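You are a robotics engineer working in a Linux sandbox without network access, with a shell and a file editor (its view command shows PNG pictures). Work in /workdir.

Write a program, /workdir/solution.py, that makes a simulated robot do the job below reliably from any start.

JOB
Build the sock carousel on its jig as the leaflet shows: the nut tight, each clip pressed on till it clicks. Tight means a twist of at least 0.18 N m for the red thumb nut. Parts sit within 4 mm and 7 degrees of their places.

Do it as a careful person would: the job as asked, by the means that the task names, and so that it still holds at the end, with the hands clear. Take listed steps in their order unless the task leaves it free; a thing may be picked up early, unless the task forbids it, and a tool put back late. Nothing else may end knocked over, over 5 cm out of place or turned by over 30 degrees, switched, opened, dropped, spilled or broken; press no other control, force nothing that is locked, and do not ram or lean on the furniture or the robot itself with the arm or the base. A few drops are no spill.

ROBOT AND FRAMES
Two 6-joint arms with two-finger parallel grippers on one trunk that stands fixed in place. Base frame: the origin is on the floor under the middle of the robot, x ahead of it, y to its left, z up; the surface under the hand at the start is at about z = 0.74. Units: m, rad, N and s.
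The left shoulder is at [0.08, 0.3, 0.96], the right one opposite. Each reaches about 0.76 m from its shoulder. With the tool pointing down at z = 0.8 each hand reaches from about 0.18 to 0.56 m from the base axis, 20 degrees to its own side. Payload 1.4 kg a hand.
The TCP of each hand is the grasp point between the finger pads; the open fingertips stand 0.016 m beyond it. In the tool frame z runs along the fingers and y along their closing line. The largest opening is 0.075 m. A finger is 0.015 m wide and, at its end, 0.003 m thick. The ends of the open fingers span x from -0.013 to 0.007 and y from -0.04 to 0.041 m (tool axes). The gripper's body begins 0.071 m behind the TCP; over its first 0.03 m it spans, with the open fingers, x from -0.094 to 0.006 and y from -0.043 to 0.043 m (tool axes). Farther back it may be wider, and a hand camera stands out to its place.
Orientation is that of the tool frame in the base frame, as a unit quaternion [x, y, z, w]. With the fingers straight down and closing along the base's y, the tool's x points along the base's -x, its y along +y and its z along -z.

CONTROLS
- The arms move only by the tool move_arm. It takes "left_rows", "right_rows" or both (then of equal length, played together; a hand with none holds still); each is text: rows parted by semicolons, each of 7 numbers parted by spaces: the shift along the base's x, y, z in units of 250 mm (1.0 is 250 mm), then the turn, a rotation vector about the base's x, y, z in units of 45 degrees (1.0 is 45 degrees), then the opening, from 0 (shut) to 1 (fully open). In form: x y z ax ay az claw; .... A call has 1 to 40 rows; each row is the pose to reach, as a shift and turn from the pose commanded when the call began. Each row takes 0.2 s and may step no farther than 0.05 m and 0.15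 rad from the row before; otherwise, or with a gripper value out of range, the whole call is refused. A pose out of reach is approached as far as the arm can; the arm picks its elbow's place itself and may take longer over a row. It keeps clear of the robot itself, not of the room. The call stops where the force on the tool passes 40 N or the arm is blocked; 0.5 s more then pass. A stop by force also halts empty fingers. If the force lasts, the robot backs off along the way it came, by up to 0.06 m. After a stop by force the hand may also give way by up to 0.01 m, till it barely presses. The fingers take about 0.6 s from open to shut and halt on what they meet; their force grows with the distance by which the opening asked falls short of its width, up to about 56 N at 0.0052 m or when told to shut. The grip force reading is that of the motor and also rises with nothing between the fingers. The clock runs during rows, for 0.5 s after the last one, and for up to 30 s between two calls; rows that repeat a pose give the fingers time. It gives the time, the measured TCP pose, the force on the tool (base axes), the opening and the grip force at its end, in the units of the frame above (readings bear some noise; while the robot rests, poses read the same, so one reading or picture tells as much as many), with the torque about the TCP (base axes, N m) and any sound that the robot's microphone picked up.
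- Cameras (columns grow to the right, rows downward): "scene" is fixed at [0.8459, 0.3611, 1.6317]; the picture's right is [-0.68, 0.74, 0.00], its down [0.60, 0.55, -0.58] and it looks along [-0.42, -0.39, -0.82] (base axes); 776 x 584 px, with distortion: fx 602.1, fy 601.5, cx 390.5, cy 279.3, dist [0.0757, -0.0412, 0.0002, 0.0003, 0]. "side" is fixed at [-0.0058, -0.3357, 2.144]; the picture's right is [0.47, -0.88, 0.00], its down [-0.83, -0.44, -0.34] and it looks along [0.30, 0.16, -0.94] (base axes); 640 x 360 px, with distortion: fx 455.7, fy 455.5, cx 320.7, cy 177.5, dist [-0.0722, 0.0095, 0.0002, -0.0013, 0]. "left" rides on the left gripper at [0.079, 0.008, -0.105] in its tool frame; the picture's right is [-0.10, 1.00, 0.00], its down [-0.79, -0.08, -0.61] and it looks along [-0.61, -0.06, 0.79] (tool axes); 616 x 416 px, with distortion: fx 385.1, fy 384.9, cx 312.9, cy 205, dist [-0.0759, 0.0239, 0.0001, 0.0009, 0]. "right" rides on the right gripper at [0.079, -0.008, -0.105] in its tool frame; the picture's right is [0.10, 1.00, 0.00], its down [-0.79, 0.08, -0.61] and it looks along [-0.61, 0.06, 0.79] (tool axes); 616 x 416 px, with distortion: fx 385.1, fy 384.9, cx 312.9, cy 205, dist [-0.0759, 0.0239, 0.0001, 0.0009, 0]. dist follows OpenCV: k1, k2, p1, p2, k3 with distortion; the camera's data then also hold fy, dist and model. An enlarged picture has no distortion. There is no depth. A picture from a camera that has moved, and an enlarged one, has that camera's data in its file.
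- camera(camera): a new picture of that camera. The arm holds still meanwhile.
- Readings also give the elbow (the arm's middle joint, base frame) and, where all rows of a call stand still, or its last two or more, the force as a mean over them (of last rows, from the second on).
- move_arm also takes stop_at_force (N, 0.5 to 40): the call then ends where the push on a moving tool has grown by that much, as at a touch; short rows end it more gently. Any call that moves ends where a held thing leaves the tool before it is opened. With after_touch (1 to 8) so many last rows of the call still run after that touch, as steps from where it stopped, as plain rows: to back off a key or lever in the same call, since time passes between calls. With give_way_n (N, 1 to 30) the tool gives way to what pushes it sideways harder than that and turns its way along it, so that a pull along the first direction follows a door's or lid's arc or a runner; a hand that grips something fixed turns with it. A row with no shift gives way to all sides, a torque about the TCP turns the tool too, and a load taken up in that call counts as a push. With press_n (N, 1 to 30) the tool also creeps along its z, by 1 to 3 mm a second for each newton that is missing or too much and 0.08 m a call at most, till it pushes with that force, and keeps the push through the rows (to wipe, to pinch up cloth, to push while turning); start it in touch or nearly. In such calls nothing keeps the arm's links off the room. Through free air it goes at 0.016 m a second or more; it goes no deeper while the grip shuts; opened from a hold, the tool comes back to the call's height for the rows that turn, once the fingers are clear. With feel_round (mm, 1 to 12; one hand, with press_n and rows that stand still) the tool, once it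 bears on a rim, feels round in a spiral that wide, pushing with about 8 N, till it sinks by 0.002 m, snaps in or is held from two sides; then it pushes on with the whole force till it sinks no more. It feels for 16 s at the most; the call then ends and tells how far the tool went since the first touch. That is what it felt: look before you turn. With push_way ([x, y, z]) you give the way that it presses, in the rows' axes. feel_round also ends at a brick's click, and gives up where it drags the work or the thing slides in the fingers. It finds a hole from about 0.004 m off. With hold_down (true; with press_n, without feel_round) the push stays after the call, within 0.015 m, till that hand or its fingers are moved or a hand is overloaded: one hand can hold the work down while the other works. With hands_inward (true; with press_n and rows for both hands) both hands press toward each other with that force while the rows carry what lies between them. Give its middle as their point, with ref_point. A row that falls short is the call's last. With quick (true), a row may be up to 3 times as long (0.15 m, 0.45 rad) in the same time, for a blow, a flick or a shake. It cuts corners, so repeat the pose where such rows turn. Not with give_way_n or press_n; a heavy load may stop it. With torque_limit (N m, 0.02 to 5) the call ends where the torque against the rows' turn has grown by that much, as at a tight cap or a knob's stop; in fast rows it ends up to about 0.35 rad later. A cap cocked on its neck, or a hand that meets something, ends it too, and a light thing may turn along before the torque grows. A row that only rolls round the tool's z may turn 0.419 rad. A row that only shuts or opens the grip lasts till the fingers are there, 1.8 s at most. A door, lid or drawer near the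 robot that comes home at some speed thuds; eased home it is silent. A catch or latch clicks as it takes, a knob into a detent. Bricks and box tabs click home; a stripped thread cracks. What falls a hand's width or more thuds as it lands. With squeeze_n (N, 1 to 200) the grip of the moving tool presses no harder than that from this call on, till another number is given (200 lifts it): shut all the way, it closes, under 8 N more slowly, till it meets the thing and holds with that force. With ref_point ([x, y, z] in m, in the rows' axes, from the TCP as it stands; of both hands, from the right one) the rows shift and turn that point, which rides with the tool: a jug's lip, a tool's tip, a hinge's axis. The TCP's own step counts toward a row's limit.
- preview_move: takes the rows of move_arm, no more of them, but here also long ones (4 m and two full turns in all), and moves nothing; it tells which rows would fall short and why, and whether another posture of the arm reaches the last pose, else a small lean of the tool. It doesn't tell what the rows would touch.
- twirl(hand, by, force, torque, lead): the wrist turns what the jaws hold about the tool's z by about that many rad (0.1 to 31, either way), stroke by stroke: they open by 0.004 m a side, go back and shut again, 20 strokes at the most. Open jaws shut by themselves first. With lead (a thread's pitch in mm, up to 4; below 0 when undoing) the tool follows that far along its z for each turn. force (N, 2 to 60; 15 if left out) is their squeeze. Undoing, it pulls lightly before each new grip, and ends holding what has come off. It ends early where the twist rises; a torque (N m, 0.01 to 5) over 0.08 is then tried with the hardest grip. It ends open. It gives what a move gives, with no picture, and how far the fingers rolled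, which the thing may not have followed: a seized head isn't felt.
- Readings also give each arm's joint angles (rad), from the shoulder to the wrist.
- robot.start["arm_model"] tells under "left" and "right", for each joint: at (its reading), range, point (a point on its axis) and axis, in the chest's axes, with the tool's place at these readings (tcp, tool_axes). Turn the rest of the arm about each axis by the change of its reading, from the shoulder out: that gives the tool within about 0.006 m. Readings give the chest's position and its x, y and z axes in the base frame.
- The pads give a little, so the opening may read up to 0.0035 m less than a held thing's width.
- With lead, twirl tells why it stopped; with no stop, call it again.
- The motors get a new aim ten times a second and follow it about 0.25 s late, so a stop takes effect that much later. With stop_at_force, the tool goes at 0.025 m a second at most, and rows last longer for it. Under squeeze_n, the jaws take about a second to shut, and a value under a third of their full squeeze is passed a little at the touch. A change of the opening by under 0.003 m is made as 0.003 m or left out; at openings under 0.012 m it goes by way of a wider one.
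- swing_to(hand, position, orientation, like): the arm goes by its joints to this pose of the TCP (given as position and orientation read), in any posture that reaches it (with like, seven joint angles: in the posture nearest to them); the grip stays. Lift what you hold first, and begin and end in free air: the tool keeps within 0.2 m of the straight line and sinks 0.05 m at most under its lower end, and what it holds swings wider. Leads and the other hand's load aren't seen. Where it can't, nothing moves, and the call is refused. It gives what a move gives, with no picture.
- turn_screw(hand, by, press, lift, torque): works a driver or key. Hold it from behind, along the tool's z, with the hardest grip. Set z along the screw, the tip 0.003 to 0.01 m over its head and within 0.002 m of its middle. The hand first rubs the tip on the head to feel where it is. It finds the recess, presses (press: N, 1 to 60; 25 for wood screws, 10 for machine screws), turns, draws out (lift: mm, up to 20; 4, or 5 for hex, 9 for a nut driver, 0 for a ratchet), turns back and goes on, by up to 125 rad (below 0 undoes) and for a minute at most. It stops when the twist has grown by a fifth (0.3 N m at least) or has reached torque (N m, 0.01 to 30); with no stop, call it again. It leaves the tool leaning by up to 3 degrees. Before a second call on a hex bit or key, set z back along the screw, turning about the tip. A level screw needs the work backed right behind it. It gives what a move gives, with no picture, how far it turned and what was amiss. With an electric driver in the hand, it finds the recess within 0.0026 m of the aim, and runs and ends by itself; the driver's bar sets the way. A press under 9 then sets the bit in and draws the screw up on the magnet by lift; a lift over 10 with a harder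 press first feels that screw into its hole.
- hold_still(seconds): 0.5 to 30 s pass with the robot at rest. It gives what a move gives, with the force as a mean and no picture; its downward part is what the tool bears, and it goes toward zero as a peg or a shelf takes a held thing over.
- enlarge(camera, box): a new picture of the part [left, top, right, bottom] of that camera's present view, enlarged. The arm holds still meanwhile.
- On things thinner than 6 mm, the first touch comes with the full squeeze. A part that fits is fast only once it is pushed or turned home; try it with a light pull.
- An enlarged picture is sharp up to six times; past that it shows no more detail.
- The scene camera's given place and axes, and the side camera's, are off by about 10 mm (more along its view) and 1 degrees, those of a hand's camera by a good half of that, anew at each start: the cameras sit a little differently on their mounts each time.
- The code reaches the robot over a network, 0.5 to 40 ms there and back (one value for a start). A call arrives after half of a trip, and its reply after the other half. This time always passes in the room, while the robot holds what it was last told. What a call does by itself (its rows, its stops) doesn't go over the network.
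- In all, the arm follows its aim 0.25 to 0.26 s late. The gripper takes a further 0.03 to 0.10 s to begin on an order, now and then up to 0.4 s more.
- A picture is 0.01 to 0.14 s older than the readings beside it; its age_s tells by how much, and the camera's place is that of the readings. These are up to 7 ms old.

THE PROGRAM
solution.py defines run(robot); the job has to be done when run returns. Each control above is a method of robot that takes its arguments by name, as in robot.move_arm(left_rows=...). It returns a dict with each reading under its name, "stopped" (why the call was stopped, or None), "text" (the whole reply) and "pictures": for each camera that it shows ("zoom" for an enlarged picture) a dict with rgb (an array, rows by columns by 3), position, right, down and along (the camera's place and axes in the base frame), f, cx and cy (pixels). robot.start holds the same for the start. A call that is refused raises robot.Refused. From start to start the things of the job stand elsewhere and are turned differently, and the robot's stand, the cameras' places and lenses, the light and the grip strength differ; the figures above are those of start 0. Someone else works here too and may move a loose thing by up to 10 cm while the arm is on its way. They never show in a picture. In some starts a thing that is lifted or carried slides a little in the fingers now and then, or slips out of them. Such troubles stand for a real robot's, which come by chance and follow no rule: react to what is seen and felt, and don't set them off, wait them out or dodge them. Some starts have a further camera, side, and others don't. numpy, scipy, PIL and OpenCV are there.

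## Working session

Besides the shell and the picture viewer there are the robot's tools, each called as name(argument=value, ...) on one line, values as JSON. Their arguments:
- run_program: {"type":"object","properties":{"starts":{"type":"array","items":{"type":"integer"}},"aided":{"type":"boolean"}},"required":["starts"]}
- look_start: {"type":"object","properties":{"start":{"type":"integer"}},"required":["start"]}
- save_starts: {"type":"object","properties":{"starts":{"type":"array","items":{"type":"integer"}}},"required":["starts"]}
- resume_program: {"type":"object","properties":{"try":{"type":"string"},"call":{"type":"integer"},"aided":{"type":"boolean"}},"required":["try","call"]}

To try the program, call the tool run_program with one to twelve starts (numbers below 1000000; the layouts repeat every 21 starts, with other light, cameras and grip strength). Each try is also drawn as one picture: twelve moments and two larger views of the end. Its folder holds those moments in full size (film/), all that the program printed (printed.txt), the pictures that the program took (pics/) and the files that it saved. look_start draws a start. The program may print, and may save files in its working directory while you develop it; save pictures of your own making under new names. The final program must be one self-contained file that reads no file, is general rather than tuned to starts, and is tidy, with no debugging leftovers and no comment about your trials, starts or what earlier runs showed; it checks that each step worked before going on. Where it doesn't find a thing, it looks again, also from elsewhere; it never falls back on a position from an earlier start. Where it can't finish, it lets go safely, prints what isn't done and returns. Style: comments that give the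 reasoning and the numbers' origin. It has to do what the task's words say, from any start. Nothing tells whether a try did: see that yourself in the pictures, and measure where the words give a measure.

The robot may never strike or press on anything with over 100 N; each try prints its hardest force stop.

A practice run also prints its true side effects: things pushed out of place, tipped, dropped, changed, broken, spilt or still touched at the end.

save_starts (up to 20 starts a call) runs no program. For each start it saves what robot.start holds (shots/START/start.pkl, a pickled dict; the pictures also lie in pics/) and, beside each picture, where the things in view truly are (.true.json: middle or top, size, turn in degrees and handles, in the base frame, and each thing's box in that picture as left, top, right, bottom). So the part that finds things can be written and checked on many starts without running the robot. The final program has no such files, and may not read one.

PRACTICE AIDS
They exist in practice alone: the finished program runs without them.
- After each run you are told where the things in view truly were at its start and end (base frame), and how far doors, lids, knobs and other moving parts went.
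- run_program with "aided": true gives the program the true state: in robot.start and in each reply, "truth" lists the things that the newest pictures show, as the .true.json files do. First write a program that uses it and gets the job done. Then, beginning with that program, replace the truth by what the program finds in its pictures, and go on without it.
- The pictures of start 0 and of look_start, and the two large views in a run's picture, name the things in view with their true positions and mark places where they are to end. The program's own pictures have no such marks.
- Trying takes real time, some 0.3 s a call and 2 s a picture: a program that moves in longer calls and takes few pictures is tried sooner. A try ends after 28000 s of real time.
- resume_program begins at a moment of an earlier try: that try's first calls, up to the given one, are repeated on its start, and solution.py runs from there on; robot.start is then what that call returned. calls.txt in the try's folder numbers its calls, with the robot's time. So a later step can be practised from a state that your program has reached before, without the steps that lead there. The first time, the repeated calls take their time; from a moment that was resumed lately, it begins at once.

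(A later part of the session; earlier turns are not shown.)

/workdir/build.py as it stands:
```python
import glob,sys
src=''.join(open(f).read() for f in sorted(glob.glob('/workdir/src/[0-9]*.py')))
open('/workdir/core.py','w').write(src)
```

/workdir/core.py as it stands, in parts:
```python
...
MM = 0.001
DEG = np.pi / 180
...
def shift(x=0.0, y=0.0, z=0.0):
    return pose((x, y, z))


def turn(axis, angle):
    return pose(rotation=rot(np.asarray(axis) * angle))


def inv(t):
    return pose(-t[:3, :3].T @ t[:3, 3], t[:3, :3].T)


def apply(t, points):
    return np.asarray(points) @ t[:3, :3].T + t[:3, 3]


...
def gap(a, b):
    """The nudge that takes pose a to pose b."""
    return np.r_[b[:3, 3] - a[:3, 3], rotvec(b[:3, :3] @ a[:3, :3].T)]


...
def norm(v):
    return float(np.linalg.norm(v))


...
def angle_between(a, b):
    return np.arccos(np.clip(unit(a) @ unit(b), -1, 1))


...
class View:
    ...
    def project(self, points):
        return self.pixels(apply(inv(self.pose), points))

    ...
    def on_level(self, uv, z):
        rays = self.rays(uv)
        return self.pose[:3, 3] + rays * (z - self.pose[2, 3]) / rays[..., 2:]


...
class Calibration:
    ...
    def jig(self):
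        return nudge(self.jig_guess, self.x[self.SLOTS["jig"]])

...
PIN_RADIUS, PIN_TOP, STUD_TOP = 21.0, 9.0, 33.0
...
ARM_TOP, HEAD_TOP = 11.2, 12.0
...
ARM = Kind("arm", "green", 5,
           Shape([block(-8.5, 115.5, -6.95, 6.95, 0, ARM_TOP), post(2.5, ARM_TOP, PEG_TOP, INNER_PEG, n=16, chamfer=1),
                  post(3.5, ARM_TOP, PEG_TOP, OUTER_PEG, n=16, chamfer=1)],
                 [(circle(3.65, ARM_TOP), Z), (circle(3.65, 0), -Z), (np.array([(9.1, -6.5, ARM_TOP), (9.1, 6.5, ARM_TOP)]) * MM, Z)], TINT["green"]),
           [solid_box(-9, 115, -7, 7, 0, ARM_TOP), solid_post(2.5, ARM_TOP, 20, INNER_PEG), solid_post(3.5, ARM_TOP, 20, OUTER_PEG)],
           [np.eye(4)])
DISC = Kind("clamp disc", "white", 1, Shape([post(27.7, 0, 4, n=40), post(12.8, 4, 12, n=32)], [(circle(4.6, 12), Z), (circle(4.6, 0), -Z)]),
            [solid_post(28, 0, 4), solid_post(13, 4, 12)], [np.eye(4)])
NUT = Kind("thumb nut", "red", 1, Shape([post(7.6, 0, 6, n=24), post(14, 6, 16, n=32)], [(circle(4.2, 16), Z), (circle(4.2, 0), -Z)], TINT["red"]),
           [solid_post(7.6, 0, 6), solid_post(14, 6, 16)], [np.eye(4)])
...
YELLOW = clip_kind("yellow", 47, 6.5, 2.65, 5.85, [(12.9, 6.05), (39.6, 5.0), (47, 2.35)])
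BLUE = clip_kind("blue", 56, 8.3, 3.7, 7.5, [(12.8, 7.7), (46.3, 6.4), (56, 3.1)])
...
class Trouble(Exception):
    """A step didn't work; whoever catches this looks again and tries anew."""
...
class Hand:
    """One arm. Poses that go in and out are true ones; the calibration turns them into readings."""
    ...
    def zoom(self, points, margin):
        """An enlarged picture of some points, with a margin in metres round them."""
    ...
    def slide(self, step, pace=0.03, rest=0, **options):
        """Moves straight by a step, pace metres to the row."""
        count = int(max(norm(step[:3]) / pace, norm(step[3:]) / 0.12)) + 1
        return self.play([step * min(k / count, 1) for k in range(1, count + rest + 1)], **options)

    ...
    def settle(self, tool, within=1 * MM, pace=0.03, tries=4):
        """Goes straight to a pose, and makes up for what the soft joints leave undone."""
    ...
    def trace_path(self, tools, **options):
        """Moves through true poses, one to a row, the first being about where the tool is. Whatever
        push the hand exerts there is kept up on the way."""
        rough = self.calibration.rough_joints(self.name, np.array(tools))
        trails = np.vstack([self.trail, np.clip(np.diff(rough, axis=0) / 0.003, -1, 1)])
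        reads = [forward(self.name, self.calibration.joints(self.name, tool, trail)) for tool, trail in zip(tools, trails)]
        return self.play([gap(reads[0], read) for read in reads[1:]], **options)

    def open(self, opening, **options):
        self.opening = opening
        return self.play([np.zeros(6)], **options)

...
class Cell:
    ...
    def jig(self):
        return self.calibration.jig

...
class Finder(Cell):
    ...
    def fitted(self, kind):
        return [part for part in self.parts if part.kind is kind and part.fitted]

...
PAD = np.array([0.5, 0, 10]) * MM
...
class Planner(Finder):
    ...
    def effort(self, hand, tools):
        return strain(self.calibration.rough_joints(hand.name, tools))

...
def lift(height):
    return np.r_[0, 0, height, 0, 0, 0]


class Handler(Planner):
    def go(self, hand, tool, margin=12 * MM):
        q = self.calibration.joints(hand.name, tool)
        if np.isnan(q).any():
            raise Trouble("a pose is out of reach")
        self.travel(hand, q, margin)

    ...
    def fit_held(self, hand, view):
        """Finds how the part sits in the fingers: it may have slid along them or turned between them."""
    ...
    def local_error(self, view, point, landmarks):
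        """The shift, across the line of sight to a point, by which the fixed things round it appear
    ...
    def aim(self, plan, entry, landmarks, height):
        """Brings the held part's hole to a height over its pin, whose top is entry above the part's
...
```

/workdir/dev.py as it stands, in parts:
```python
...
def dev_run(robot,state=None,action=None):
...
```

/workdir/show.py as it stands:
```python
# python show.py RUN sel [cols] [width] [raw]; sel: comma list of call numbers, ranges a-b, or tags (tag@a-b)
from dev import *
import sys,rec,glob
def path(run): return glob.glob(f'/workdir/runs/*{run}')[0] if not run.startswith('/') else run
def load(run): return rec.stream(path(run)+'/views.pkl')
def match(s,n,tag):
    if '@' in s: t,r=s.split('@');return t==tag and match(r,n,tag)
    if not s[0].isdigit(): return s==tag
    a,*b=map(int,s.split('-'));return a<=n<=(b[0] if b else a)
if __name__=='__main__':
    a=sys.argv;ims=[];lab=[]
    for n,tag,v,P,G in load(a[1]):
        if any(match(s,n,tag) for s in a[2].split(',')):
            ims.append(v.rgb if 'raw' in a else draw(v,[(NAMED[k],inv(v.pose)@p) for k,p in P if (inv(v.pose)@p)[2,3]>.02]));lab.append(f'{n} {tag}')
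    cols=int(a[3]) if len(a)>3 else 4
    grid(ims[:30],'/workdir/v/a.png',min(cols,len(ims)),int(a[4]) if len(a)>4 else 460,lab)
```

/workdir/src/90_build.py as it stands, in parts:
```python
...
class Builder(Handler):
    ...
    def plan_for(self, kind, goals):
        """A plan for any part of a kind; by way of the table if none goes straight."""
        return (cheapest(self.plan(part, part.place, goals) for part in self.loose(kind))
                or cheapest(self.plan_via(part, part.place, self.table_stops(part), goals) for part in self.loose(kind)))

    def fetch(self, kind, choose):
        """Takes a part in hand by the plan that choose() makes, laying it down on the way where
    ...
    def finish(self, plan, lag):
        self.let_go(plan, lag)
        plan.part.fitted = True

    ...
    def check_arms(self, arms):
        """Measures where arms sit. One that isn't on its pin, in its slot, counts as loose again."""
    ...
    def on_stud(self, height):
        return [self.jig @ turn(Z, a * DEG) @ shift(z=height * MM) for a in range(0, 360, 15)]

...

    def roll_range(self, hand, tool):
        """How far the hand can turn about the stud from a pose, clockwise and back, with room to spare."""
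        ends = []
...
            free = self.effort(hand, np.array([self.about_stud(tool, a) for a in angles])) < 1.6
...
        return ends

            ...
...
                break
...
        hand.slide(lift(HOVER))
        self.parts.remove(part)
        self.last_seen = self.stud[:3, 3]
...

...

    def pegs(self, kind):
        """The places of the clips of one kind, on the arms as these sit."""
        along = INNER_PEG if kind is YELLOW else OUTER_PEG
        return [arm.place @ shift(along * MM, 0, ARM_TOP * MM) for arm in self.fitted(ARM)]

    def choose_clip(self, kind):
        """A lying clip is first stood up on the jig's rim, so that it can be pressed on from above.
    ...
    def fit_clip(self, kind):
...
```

resume_program(try="015_start2", call=240)

```text
start 2: the program ran to its end; ended at 341 s after 49 calls; force stops 0; side effects: hk carousel nut is still touched; picture: runs/022_start2/film.png
truly, at the start (base frame, m): carousel arm middle [0.364, 0.24, 0.75], turned 120.0 degrees; carousel arm middle [0.477, 0.269, 0.75], turned 130.0 degrees; carousel arm middle [0.332, 0.343, 0.75], turned -161.0 degrees; carousel arm middle [0.223, 0.476, 0.75], turned 22.0 degrees; carousel arm middle [0.417, 0.485, 0.75], turned 81.0 degrees; clamp disc middle [0.335, 0.455, 0.746], turned -21.0 degrees; red thumb nut middle [0.636, 0.311, 0.748], turned 156.0 degrees; yellow sock clip middle [0.434, -0.331, 0.747], turned -133.0 degrees; yellow sock clip middle [0.178, -0.096, 0.746], turned 103.0 degrees; yellow sock clip middle [0.504, -0.066, 0.746], turned 2.0 degrees; yellow sock clip middle [0.478, -0.247, 0.758], turned -16.0 degrees; yellow sock clip middle [0.327, -0.152, 0.746], turned 2.0 degrees; blue sock clip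 middle [0.382, -0.259, 0.76], turned -76.0 degrees; blue sock clip middle [0.316, -0.355, 0.748], turned -64.0 degrees; blue sock clip middle [0.178, -0.334, 0.748], turned 47.0 degrees; blue sock clip middle [0.526, -0.149, 0.748], turned -86.0 degrees
truly, at the end (base frame, m): carousel arm middle [0.438, 0.05, 0.833], turned -2.0 degrees; carousel arm middle [0.387, 0.122, 0.833], turned 71.0 degrees; carousel arm middle [0.303, 0.096, 0.833], turned 144.0 degrees; carousel arm middle [0.304, 0.007, 0.833], turned -143.0 degrees; carousel arm middle [0.387, -0.019, 0.833], turned -73.0 degrees; clamp disc middle [0.363, 0.051, 0.845], turned -17.0 degrees; red thumb nut middle [0.364, 0.051, 0.865], turned -88.0 degrees; yellow sock clip middle [0.434, -0.331, 0.747], turned -133.0 degrees; yellow sock clip middle [0.178, -0.096, 0.746], turned 103.0 degrees; yellow sock clip middle [0.504, -0.066, 0.746], turned 2.0 degrees; yellow sock clip middle [0.478, -0.247, 0.758], turned -16.0 degrees; yellow sock clip middle [0.327, -0.152, 0.746], turned 2.0 degrees; blue sock clip middle [0.382, -0.259, 0.76], turned -76.0 degrees; blue sock clip middle [0.316, -0.355, 0.748], turned -64.0 degrees; blue sock clip middle [0.178, -0.334, 0.748], turned 47.0 degrees; blue sock clip middle [0.526, -0.149, 0.748], turned -86.0 degrees
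[5, 1, 0, 0, 0] 289 calls, wall 90 cpu 1 []
```

```bash
cd /workdir; cat runs/022_start2/trace.txt | cut -c1-220; python show.py 022_start2 pic 4 460
```

```text
242 over [ -0.5   0.6   8.4  -0.1  -0.2 115.1] [ 4.6 -4.4 -0.1] [ 3. -1.  2.] 26.6
243 held 0.57 0.57 [-0.1 -0.1  0.3  0.1 -0.2 -0.1] 26.6
243 target 0.2 738 [-0.1 -0.8 -0.3] [0.  0.1]
248 tap5 [ 5.5 -0.4 -0.7 -0.1  0.1 -0.2] [ 0.5 -1.1  2. ] [3. 0. 1.] 26.6
249 pic
250 up [ 3.9  0.6  4.8  0.3  0.7 -0.3] [-0.3  0.2 -0.4] [-4.  0.  1.] 26.6
251 pic
256 tap4 [ 4.2  0.4 -0.9 -0.3 -0.2  0.2] [0.9 0.8 3.1] [ 2. -3.  2.] 26.6
257 pic
258 up [ 3.8  0.6  5.2 -0.   0.1  0.1] [-1.4  0.1 -1.2] [-3. -1.  3.] 26.6
259 pic
264 tap3 [ 3.5 -1.4 -0.  -0.4 -0.5 -0.1] [0.2 0.4 0.2] [-3.  1.  2.] 26.6
265 pic
266 up [ 1.4  0.2  6.6  0.1  0.1 -0.1] [ 0.5 -0.2 -1.1] [ 0. -1.  1.] 26.6
267 pic
272 tap2 [ 0.8  0.6 -1.8 -0.3 -0.2  0.1] [-0.3 -0.2  1.5] [ 3. -5.  1.] 26.6
273 pic
274 up [-0.4  1.2  3.8 -0.1  0.2  0.1] [-1.  -0.2 -2.3] [-1. -3.  0.] 26.6
275 pic
278 tap1 [ 1.6 -0.6  1.6 -0.1 -0.1  0.1] [ 0.3 -0.4 -1.3] [ 0.  3. -3.] 26.6
279 pic
280 up [ 0.9 -0.7  7.2  0.1  0.2  0.1] [-0.7  0.6 -1.6] [-3. -1.  0.] 26.6
281 pic
286 tap0 [-0.   0.5 -1.6  0.1 -0.2  0.1] [-0.5  0.1  2.6] [-2. -4. -2.] 26.6
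287 pic
288 up [-0.5  0.8  4.5  0.2  0.2  0.1] [ 0.1  0.3 -2.5] [ 0. -6.  0.] 26.6
289 pic
```

View /workdir/v/a.png

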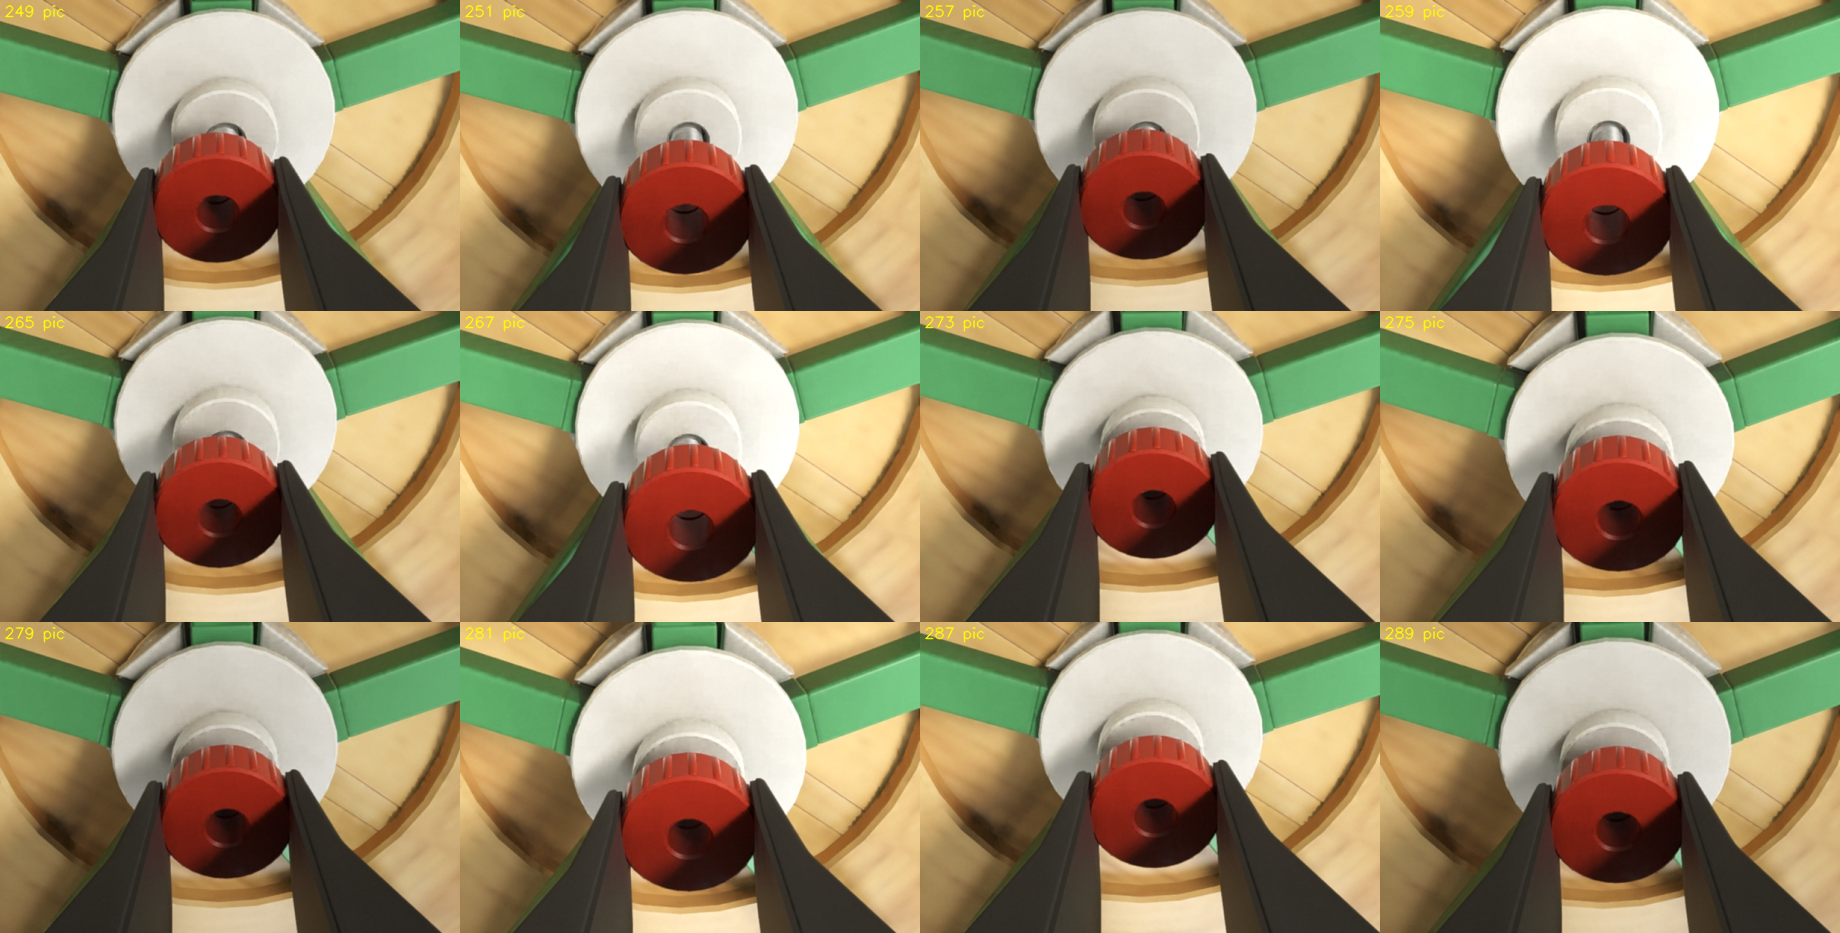

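```bash
cd /workdir; python - <<'E'
s=open('/workdir/src/90_build.py').read()
a=s.index('    def roll_range');b=s.index('    # ------------------------------------------------------------ the clips')
s=s[:a]+'''    def roll_range(self, hand, nut, grasp):
        """How far the wrist can turn the nut from a pose, clockwise and back, with room to spare."""
        ends = []
        for way in (-1, 1):
            angles = way * np.arange(0, 240, 4) * DEG
            free = self.effort(hand, np.array([nut @ turn(Z, a) @ grasp for a in angles])) < 1.6
            ends.append(angles[max(np.argmin(np.r_[free, False]) - 1, 0)])
        return ends

    def roll(self, hand, nut, grasp, start, end, sink=0.0, **options):
        """Turns the hand about the nut's axis between two angles, going down by sink."""
        shares = np.linspace(0, 1, int(abs(end - start) / 0.13) + 2)
        return hand.trace_path([nut @ shift(z=-s * sink) @ turn(Z, start + s * (end - start)) @ grasp for s in shares], **options)

    def start_nut(self, plan, stroke):
        """Sets the nut on the stud and gives it a first stroke. Its thread catches at the first
        touch, after which a pull would lift the hub; so a picture tells whether it is on.
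        Returns its pose at the stroke's beginning."""
        hand, disc = plan.hand, [(DISC.shape, part.place) for part in self.fitted(DISC)]
        for _ in range(4):
            self.go(hand, shift(z=16 * MM) @ plan.goal @ inv(hand.grip))
            goal, _ = self.aim(plan, 0.0, disc, 7 * MM)
            if angle_between(hand.grip[:3, 2], -Z) > 7 * DEG:
                raise Trouble("the nut sits askew in the fingers")
            hand.settle(shift(z=7 * MM) @ goal @ inv(hand.grip), 0.8 * MM, 0.01, 3)
            hand.slide(lift(-14 * MM), 5 * MM, rest=1)
            goal[2, 3] = (hand.tool @ hand.grip)[2, 3]
            self.roll(hand, goal, inv(hand.grip), 0, -stroke, 1 * MM, torque_limit=0.2)
            view = hand.zoom(np.array([goal[:3, 3], apply(hand.tool, PAD)]), 25 * MM)
            self.fit_held(hand, view)
            # Its mouth is now about 1.5 mm under the stud's top, which settles the depth in the picture.
            stud = plan.goal[:3, 3] + self.local_error(view, plan.goal[:3, 3], disc)[0] - 1.5 * MM * Z
            mouth = view.on_level(view.project((hand.tool @ hand.grip)[:3, 3]), stud[2])
            self.trace("start", None, (mouth - stud) / MM, gap(plan.goal, goal)[:3] / MM, gap(goal, hand.tool @ hand.grip) / ([MM] * 3 + [DEG] * 3), hand.force)
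            if norm(mouth - stud) < 2.5 * MM and not hand.reply["stopped"]:
                return goal
            hand.slide(lift(20 * MM), 5 * MM)
        raise Trouble("the nut doesn't go on")

    def tighten(self, hand, nut, grasp, stroke):
        """Turns the nut down, stroke by stroke. Tells whether it is tight.

        The thread takes about six and a half turns, over 7 mm. The torque reading holds the
        wrist's friction, which the free strokes show; beyond that the nut gets 0.27 N m, half
        as much again as is asked."""
        turned, angle, idle = stroke, -stroke, [hand.torque[2]]
        while turned < 10 * 2 * np.pi:
            here = shift(z=-7 * MM * min(turned / (13 * np.pi), 1)) @ nut
            hand.open(42 * MM)
            self.roll(hand, here, grasp, angle, 0)
            hand.settle(here @ grasp, 1 * MM, 0.01, 2)
            hand.open(0)
            if not 22 * MM < hand.width < 30 * MM:
                return False
            # The hand bears down a little, so as not to lift the hub.
            stopped = self.roll(hand, here, grasp, 0, -stroke, 2.5 * MM, torque_limit=0.2)["stopped"]
            angle = gap(here @ turn(Z, -stroke / 2) @ grasp, hand.tool)[5] - stroke / 2
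            self.trace("stroke", None, round(turned / 2 / np.pi, 1), round(angle / DEG), gap(here @ turn(Z, angle) @ grasp, hand.tool) / ([MM] * 3 + [DEG] * 3), hand.force, hand.torque * 100, round(hand.width / MM, 1))
            idle += [] if stopped else [hand.torque[2]]
            firm = 0
            while stopped and angle > -stroke and hand.width > 22 * MM:
                # The twist grows by about 0.03 N m with each of these steps.
                hand.slide(np.r_[0, 0, -0.2 * MM, 0, 0, -3.5 * DEG], rest=2)
                angle -= 3.5 * DEG
                firm += hand.torque[2] - np.median(idle) > 0.27
                self.trace("twist", None, round(angle / DEG), hand.torque * 100, round(hand.width / MM, 1), hand.heard)
                if firm == 2:
                    return True
            turned -= angle
        return False

    def fit_nut(self):
        plan = self.fetch(NUT, lambda: self.plan_for(NUT, self.on_stud(STUD_TOP)))
        # The strokes hold the nut in the middle of the pads, and begin at one end of the wrist's range.
        hand, grasp = plan.hand, plan.grasp.tool @ shift(x=2.5 * MM)
        end, start = self.roll_range(hand, plan.goal, grasp)
        plan.goal, stroke = plan.goal @ turn(Z, start), min(start - end, 200 * DEG)
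        nut = self.start_nut(plan, stroke)
        hand.held, plan.part.place = None, plan.goal
        tight = self.tighten(hand, nut, grasp, stroke)
        plan.goal = shift(z=(HEAD_TOP + 12 - STUD_TOP) * MM) @ plan.goal
        self.finish(plan, 0.0)
        if not tight:
            self.parts.remove(plan.part)
            raise Trouble("the nut doesn't take hold")
        self.check_arms(self.fitted(ARM))

'''+s[b:]
open('/workdir/src/90_build.py','w').write(s)
E
python build.py; cat > solution.py <<'E'
import sys,os
os.environ['OMP_NUM_THREADS']='1'
sys.path.insert(0,'/workdir')
from dev import *
def act(c):
    c.__class__=Builder;c.last_seen=c.jig[:3,3]
    for h in c.hands.values(): h.any_view.rgb=h.any_view.tones=None
    c.fit_nut();c.trace('step',None,'y');c.fit_clip(YELLOW);c.trace('step',None,'y');c.fit_clip(YELLOW);c.trace('step',None,'b');c.fit_clip(BLUE)
def run(robot):
    Hand.heard=''
    dev_run(robot,'/workdir/disc.pkl',act)
E
```

```text
(no output)
```

resume_program(try="015_start2", call=213)

```text
start 2: the program ran to its end; ended at 638 s after 230 calls; force stops 0; side effects: none; picture: runs/023_start2/film.png
truly, at the start (base frame, m): carousel arm middle [0.364, 0.24, 0.75], turned 120.0 degrees; carousel arm middle [0.477, 0.269, 0.75], turned 130.0 degrees; carousel arm middle [0.332, 0.343, 0.75], turned -161.0 degrees; carousel arm middle [0.223, 0.476, 0.75], turned 22.0 degrees; carousel arm middle [0.417, 0.485, 0.75], turned 81.0 degrees; clamp disc middle [0.335, 0.455, 0.746], turned -21.0 degrees; red thumb nut middle [0.636, 0.311, 0.748], turned 156.0 degrees; yellow sock clip middle [0.434, -0.331, 0.747], turned -133.0 degrees; yellow sock clip middle [0.178, -0.096, 0.746], turned 103.0 degrees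; yellow sock clip middle [0.504, -0.066, 0.746], turned 2.0 degrees; yellow sock clip middle [0.478, -0.247, 0.758], turned -16.0 degrees; yellow sock clip middle [0.327, -0.152, 0.746], turned 2.0 degrees; blue sock clip middle [0.382, -0.259, 0.76], turned -76.0 degrees; blue sock clip middle [0.316, -0.355, 0.748], turned -64.0 degrees; blue sock clip middle [0.178, -0.334, 0.748], turned 47.0 degrees; blue sock clip middle [0.526, -0.149, 0.748], turned -86.0 degrees
truly, at the end (base frame, m): carousel arm middle [0.439, 0.049, 0.83], turned -2.0 degrees; carousel arm middle [0.389, 0.121, 0.83], turned 72.0 degrees; carousel arm middle [0.304, 0.094, 0.83], turned 146.0 degrees; carousel arm middle [0.304, 0.007, 0.83], turned -143.0 degrees; carousel arm middle [0.388, -0.019, 0.83], turned -70.0 degrees; clamp disc middle [0.364, 0.051, 0.838], turned -20.0 degrees; red thumb nut middle [0.364, 0.051, 0.852], turned -44.0 degrees; yellow sock clip middle [0.387, -0.017, 0.856], turned 110.0 degrees; yellow sock clip middle [0.178, -0.096, 0.746], turned 103.0 degrees; yellow sock clip middle [0.504, -0.066, 0.746], turned 2.0 degrees; yellow sock clip middle [0.305, 0.092, 0.856], turned 145.0 degrees; yellow sock clip middle [0.327, -0.152, 0.746], turned 2.0 degrees; blue sock clip middle [0.382, -0.259, 0.76], turned -76.0 degrees; blue sock clip middle [0.316, -0.355, 0.748], turned -64.0 degrees; blue sock clip middle [0.178, -0.334, 0.748], turned 47.0 degrees; blue sock clip middle [0.526, -0.149, 0.748], turned -86.0 degrees
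[5, 1, 1, 2, 1] 443 calls, wall 691 cpu 15 []
```

```bash
cd /workdir; cat runs/023_start2/trace.txt | cut -c1-180
```

```text
213 plan thumb nut False 0.082 left -30 [-4.4  1.2 23. ] 0.044 [641.  314.7 747.6] [380. 440. 740.]
215 seen [0, 0, 1, 5, 5]
216 pin [0.7] 1.0 1.0
220 take [-2.2 -0.2 -0.1  0.7  6.1  0.4] 0.026 58.9 [-0.2  0.2 -0.1]
223 held 0.69 0.69 [-0.9  0.5 -0.4 -0.   0.1  0.5] 26.3
226 set [ 2.5 -0.   0.2  0.1 -0.6 -0.1] -3.5 [ 0.3 -0.1  3.2]
228 plan thumb nut True 0.0 left 0 [ 0.1 -0.5 22. ] 0.044 [380. 440. 748.] [364.6  50.3 853. ]
230 seen [0, 0, 1, 5, 5]
231 pin [0.6] 1.0 0.999
235 take [ 0.7  0.4  1.2 -2.  -0.  -0.2] 0.027 58.9 [ 0.3  0.  -0.3]
241 held 0.61 0.61 [-1.   0.4 -0.2  0.3 -0.4  0.2] 26.6
241 target 0.17 217 [ 0.2 -0.6 -0.3] [0.1 0.1]
247 held 0.68 0.68 [-0.1  0.   0.1 -0.3  0.   0.3] 26.6
247 target 0.23 192 [ 0.4 -0.2 -0. ] [0.1 0.1]
247 start [0.6 0.2 0. ] [ 0.   0.  -1.9] [  0.7  -0.5  -0.8  -0.4   0.5 160.7] [ 0.5 -2.2  4.1]
253 stroke 0.6 -200 [ 0.7  0.2  1.  -0.3 -0.3 -0. ] [ 1.1 -1.6  2.7] [ -2. -12.   7.] 26.3
258 stroke 1.1 -199 [-0.2 -0.7 -1.1 -0.1  0.2 -0. ] [ 0.  -1.2  0.9] [ -8. -10.   7.] 26.0
264 stroke 1.7 -199 [ 1.8  0.5  0.1  0.1  0.6 -0. ] [ 1.1 -1.9  1.3] [-1. -7.  8.] 26.6
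270 stroke 2.2 -199 [ 1.7  0.6  0.3  0.4  0.7 -0. ] [ 1.7 -1.5  1.6] [-7. -9. 11.] 25.2
276 stroke 2.8 -199 [ 0.8 -0.1  0.6  0.  -0.4 -0. ] [ 3.1 -4.2  2.4] [1. 4. 9.] 26.6
281 stroke 3.3 -199 [ 0.9 -1.2 -0.1  0.4  0.3 -0. ] [-1.2  1.4  1.3] [ -9. -14.   6.] 25.5
287 stroke 3.9 -199 [ 1.1  0.2 -0.1 -0.4  0.4 -0. ] [ 0.3 -1.9  1.9] [ 4. -7.  4.] 26.3
292 stroke 4.4 -199 [ 0.6 -0.5  0.   0.1 -0.2 -0. ] [ 1.2 -1.7  2.7] [-5. -8.  5.] 26.3
298 stroke 5.0 -199 [ 1.  -0.1  0.8  0.3  0.3 -0. ] [-2.3  2.9  0.4] [-5. -4. -1.] 25.5
304   ! stopped in row 20 (left hand): the torque grew by the amount asked; the commanded pose is now the measured one None
304 stroke 5.5 -140 [ 0.4  2.1  0.4  0.3  0.4 -0. ] [0.  0.2 0.6] [1. 0. 2.] 26.9
305 twist -144 [  1. -15.  19.] 26.9 
306 twist -147 [ -1. -25.  21.] 26.9 
307 twist -151 [  3. -13.  28.] 26.9 
308 twist -154 [ 12. -10.  26.] 26.9 
309 twist -158 [ 7. -5. 32.] 26.9 
310 twist -161 [  4. -28.  31.] 26.9 
311 twist -165 [  5. -11.  36.] 26.9 
312 twist -168 [ 5. -4. 40.] 26.9 
316 target 0.78 163 [1.8 0.8 0.4] [0.1 0.2]
316 arm 0.618 0.883 [-0.7 -2.2  1.5]
318 target 0.8 172 [ 2.2  0.6 -0.1] [0.1 0.1]
318 arm 0.314 0.896 [ 0.7 -0.5 -0.8]
322 target 0.84 151 [ 1.2 -0.4 -0. ] [0.1 0.2]
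322 arm 0.37 0.888 [-2.4 -1.1  1.1]
324 target 0.67 208 [-0.3  0.6 -0. ] [0.1 0.2]
324 arm 0.55 0.916 [-1.2 -2.2  0.8]
326 target 0.82 153 [0.4 0.7 0. ] [0.1 0.1]
326 arm 0.376 0.888 [-0.4  0.6 -1.8]
326 step y sim 496 wall 427 cpu 4
326 plan yellow clip False 0.033 right 6 [-11.1   0.   35.3] 0.028 [ 477.3 -248.8  758.5] [465.1   1.  820. ]
328 seen [0, 0, 0, 5, 5]
329 pin [0.6 0.2 0.4 0.2] 1.0 1.0
333 take [ 0.1 -1.   1.   2.  -0.6 -4.3] 0.011 59.0 [1.  0.8 0.5]
336 held 0.38 0.49 [-0.3 -0.2 -3.2 -0.2  5.3 -0.1] 10.9
339 set [-0.4 -1.2 -0.1  0.1 -0.1  0.2] -3.5 [-1.6  0.3  1.1]
341 plan yellow clip True 0.03 left -18 [ 0.   2.6 33.2] 0.028 [465.1   1.  843.5] [307.2  93.2 831.2]
344 seen [0, 0, 0, 5, 5]
345 pin [0.4 0.3] 1.0 0.869
349 take [ 0.8 -0.3  0.8  0.5 -0.1  0.1] 0.011 59.1 [-2.5  0.2 -0.9]
354 held 0.55 0.55 [-0.7  0.5 -0.2 -0.3 -0.6 -0.1] 10.9
354 target 0.37 814 [ 0.5 -0.3 -0.1] [0. 0.]
355 tap [3.6 0. ] [ 2.6 -1.9] 1.924 8.2
356 tap [0.8 1. ] [-0.3  0.3] -2.014 0.5
357 more [-0.3  0.4] -4.495 3.4
358 push [ 0.3 -0.1 -0.5 -0.1 -0.1  0. ] [ 0.6 -0.9  7.6] 10.9 
359 push [ 0.5 -0.4 -0.8 -0.1 -0.2  0. ] [-0.3 -0.3 11.7] 10.9 
360   ! None snap
360 push [ 0.2 -0.1 -2.3 -0.3 -0.4  0.1] [ 0.4  0.4 14.3] 10.9 snap
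364 after
364 step y sim 542 wall 514 cpu 8
364 plan yellow clip False 0.026 right 12 [-0.  11.3 36.3] 0.028 [ 434.  -326.8  751. ] [442.2 -30.4 820. ]
368 seen [0, 0, 0, 4, 5]
369 pin [0.5 0.3 0.3 0.2] 1.0 0.845
373 take [ 0.3  0.1 -0.7 -0.8  0.2 -0.7] 0.01 59.0 [-1.   0.2  0.1]
376 held 0.28 0.53 [ 2.6 -0.2  0.  -0.2  3.6  0.6] 10.4
380 set [ 2.1  0.8 -1.8  0.8 -1.4  0.1] -7.0 [-1.   0.2  1.7]
383 plan yellow clip True 0.013 right -12 [ 1.6  0.  33.4] 0.028 [442.2 -30.4 843.5] [385.9 -16.3 831.2]
385 seen [0, 0, 0, 4, 5]
386 pin [0.6 0.1] 1.0 1.0
390 take [-0.4  0.6  2.3  4.6 -4.9 -0.3] 0.011 59.1 [ 0.2 -0.1  0. ]
395 held 0.59 0.59 [ 0.5 -0.1 -0.1  0.2  0.6  1.2] 10.9
395 target 0.43 660 [ 0.8 -0.1 -0.3] [0. 0.]
396 tap [3.6 0. ] [1.9 2. ] -0.362 3.9
397 tap [0.  0.2] [-0.1  0.5] -1.219 5.8
398 more [-1.3 -0.1] -6.974 4.4
399 push [ 0.2 -0.  -0.5  0.1 -0.2 -0.1] [1.9 0.7 5.7] 10.9 
400 push [ 0.5  0.1 -0.9  0.2 -0.3 -0.1] [1.2 2.7 8.9] 10.9 
401 push [ 0.6  0.3 -1.3  0.3 -0.4 -0.1] [-0.2  0.1  9.7] 10.9 
402 push [ 0.6  0.3 -1.5  0.3 -0.4 -0. ] [ 1.5  1.1 12.5] 10.9 
403   ! None snap
403 push [ 0.7  0.3 -2.8  0.3 -0.4 -0.1] [-0.8  0.3 14.2] 10.9 snap
407 after
407 step b sim 596 wall 613 cpu 13
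407 plan blue clip False 0.082 right -30 [-11.5  -0.   44.2] 0.031 [ 485.8 -107.4  747.8] [311.8 -48.5 820. ]
409 seen [0, 0, 0, 3, 5]
410 pin [0.7 0.2 0.3 0.1] 1.0 0.91
413 take [-0.6 -0.4 -0.4 -1.6 -0.5 -4.3] 0.014 59.7 [-0.9 -0.6  0.2]
416 held 0.56 0.56 [ 0.   0.   0.1 -0.3  1.2 -0. ] 14.0
418 set [ 1.2  0.2 -0.8 -0.   0.4 -0.2] -3.5 [-0.2 -0.2  3.1]
420 plan blue clip True 0.0 left 0 [ 0.  -0.5 38. ] 0.031 [311.8 -48.5 848. ] [265.1 122.3 831.2]
423 seen [0, 0, 0, 3, 5]
424 pin [0.4 0.2] 1.0 0.916
428 take [ 0.2 -0.4  2.2 -6.4 -6.6 -1.4] 0.014 59.6 [ 0.2 -0.6  0.5]
433 held 0.4 0.4 [ 0.3  0.2 -0.1  0.6  0.4  1.1] 13.7
433 target 0.35 364 [-0.2 -0.6 -0.3] [0.  0.1]
434 tap [4.6 0. ] [ 3.1 -2.2] 3.636 7.0
435 tap [-0.8 -1. ] [ 0.4 -1.7] 0.404 -0.3
436 more [-0.2 -1.8] -2.803 1.4
437 push [ 0.1 -0.3 -0.4 -0.  -0.1 -0. ] [-0.1 -0.2  6.4] 13.7 
438 push [ 0.  -0.8 -0.8 -0.2 -0.1 -0.1] [-0.1  0.7 11.6] 13.7 
439   ! None snap
439 push [ 0.5 -0.7 -2.2 -0.1 -0.1 -0.1] [-0.2  2.5 13.9] 13.7 snap
443 after
```

```bash
cd /workdir; ls; wc -l src/*.py
```

```text
G.pkl
__pycache__
alltruth.pkl
arms.pkl
ba1.pkl
ba1.py
ba2.py
ba3.py
blue.pkl
build.py
cal0.pkl
cal1.py
cal2.py
cal8.pkl
core.py
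det.py
dev.py
disc.pkl
fing.pkl
fing.py
fing2.py
kin0.py
kin1.pkl
kin1.py
kin2.py
kin3.py
layout.pkl
montage.py
nut.pkl
nut2.pkl
parts.pkl
pics
rec.py
ref1.py
ref2.py
runs
s2.pkl
s2old.pkl
shots
show.py
solution.py
src
start0
stats.py
t.py
tight.pkl
top0.py
v
xl.py
    94 src/10_base.py
    71 src/20_shape.py
   223 src/30_view.py
   219 src/40_arm.py
   142 src/45_things.py
    78 src/50_find.py
    81 src/55_room.py
   142 src/60_hand.py
   225 src/70_cell.py
   309 src/75_parts.py
   176 src/80_plan.py
   244 src/85_handle.py
   284 src/90_build.py
  2288 total
```

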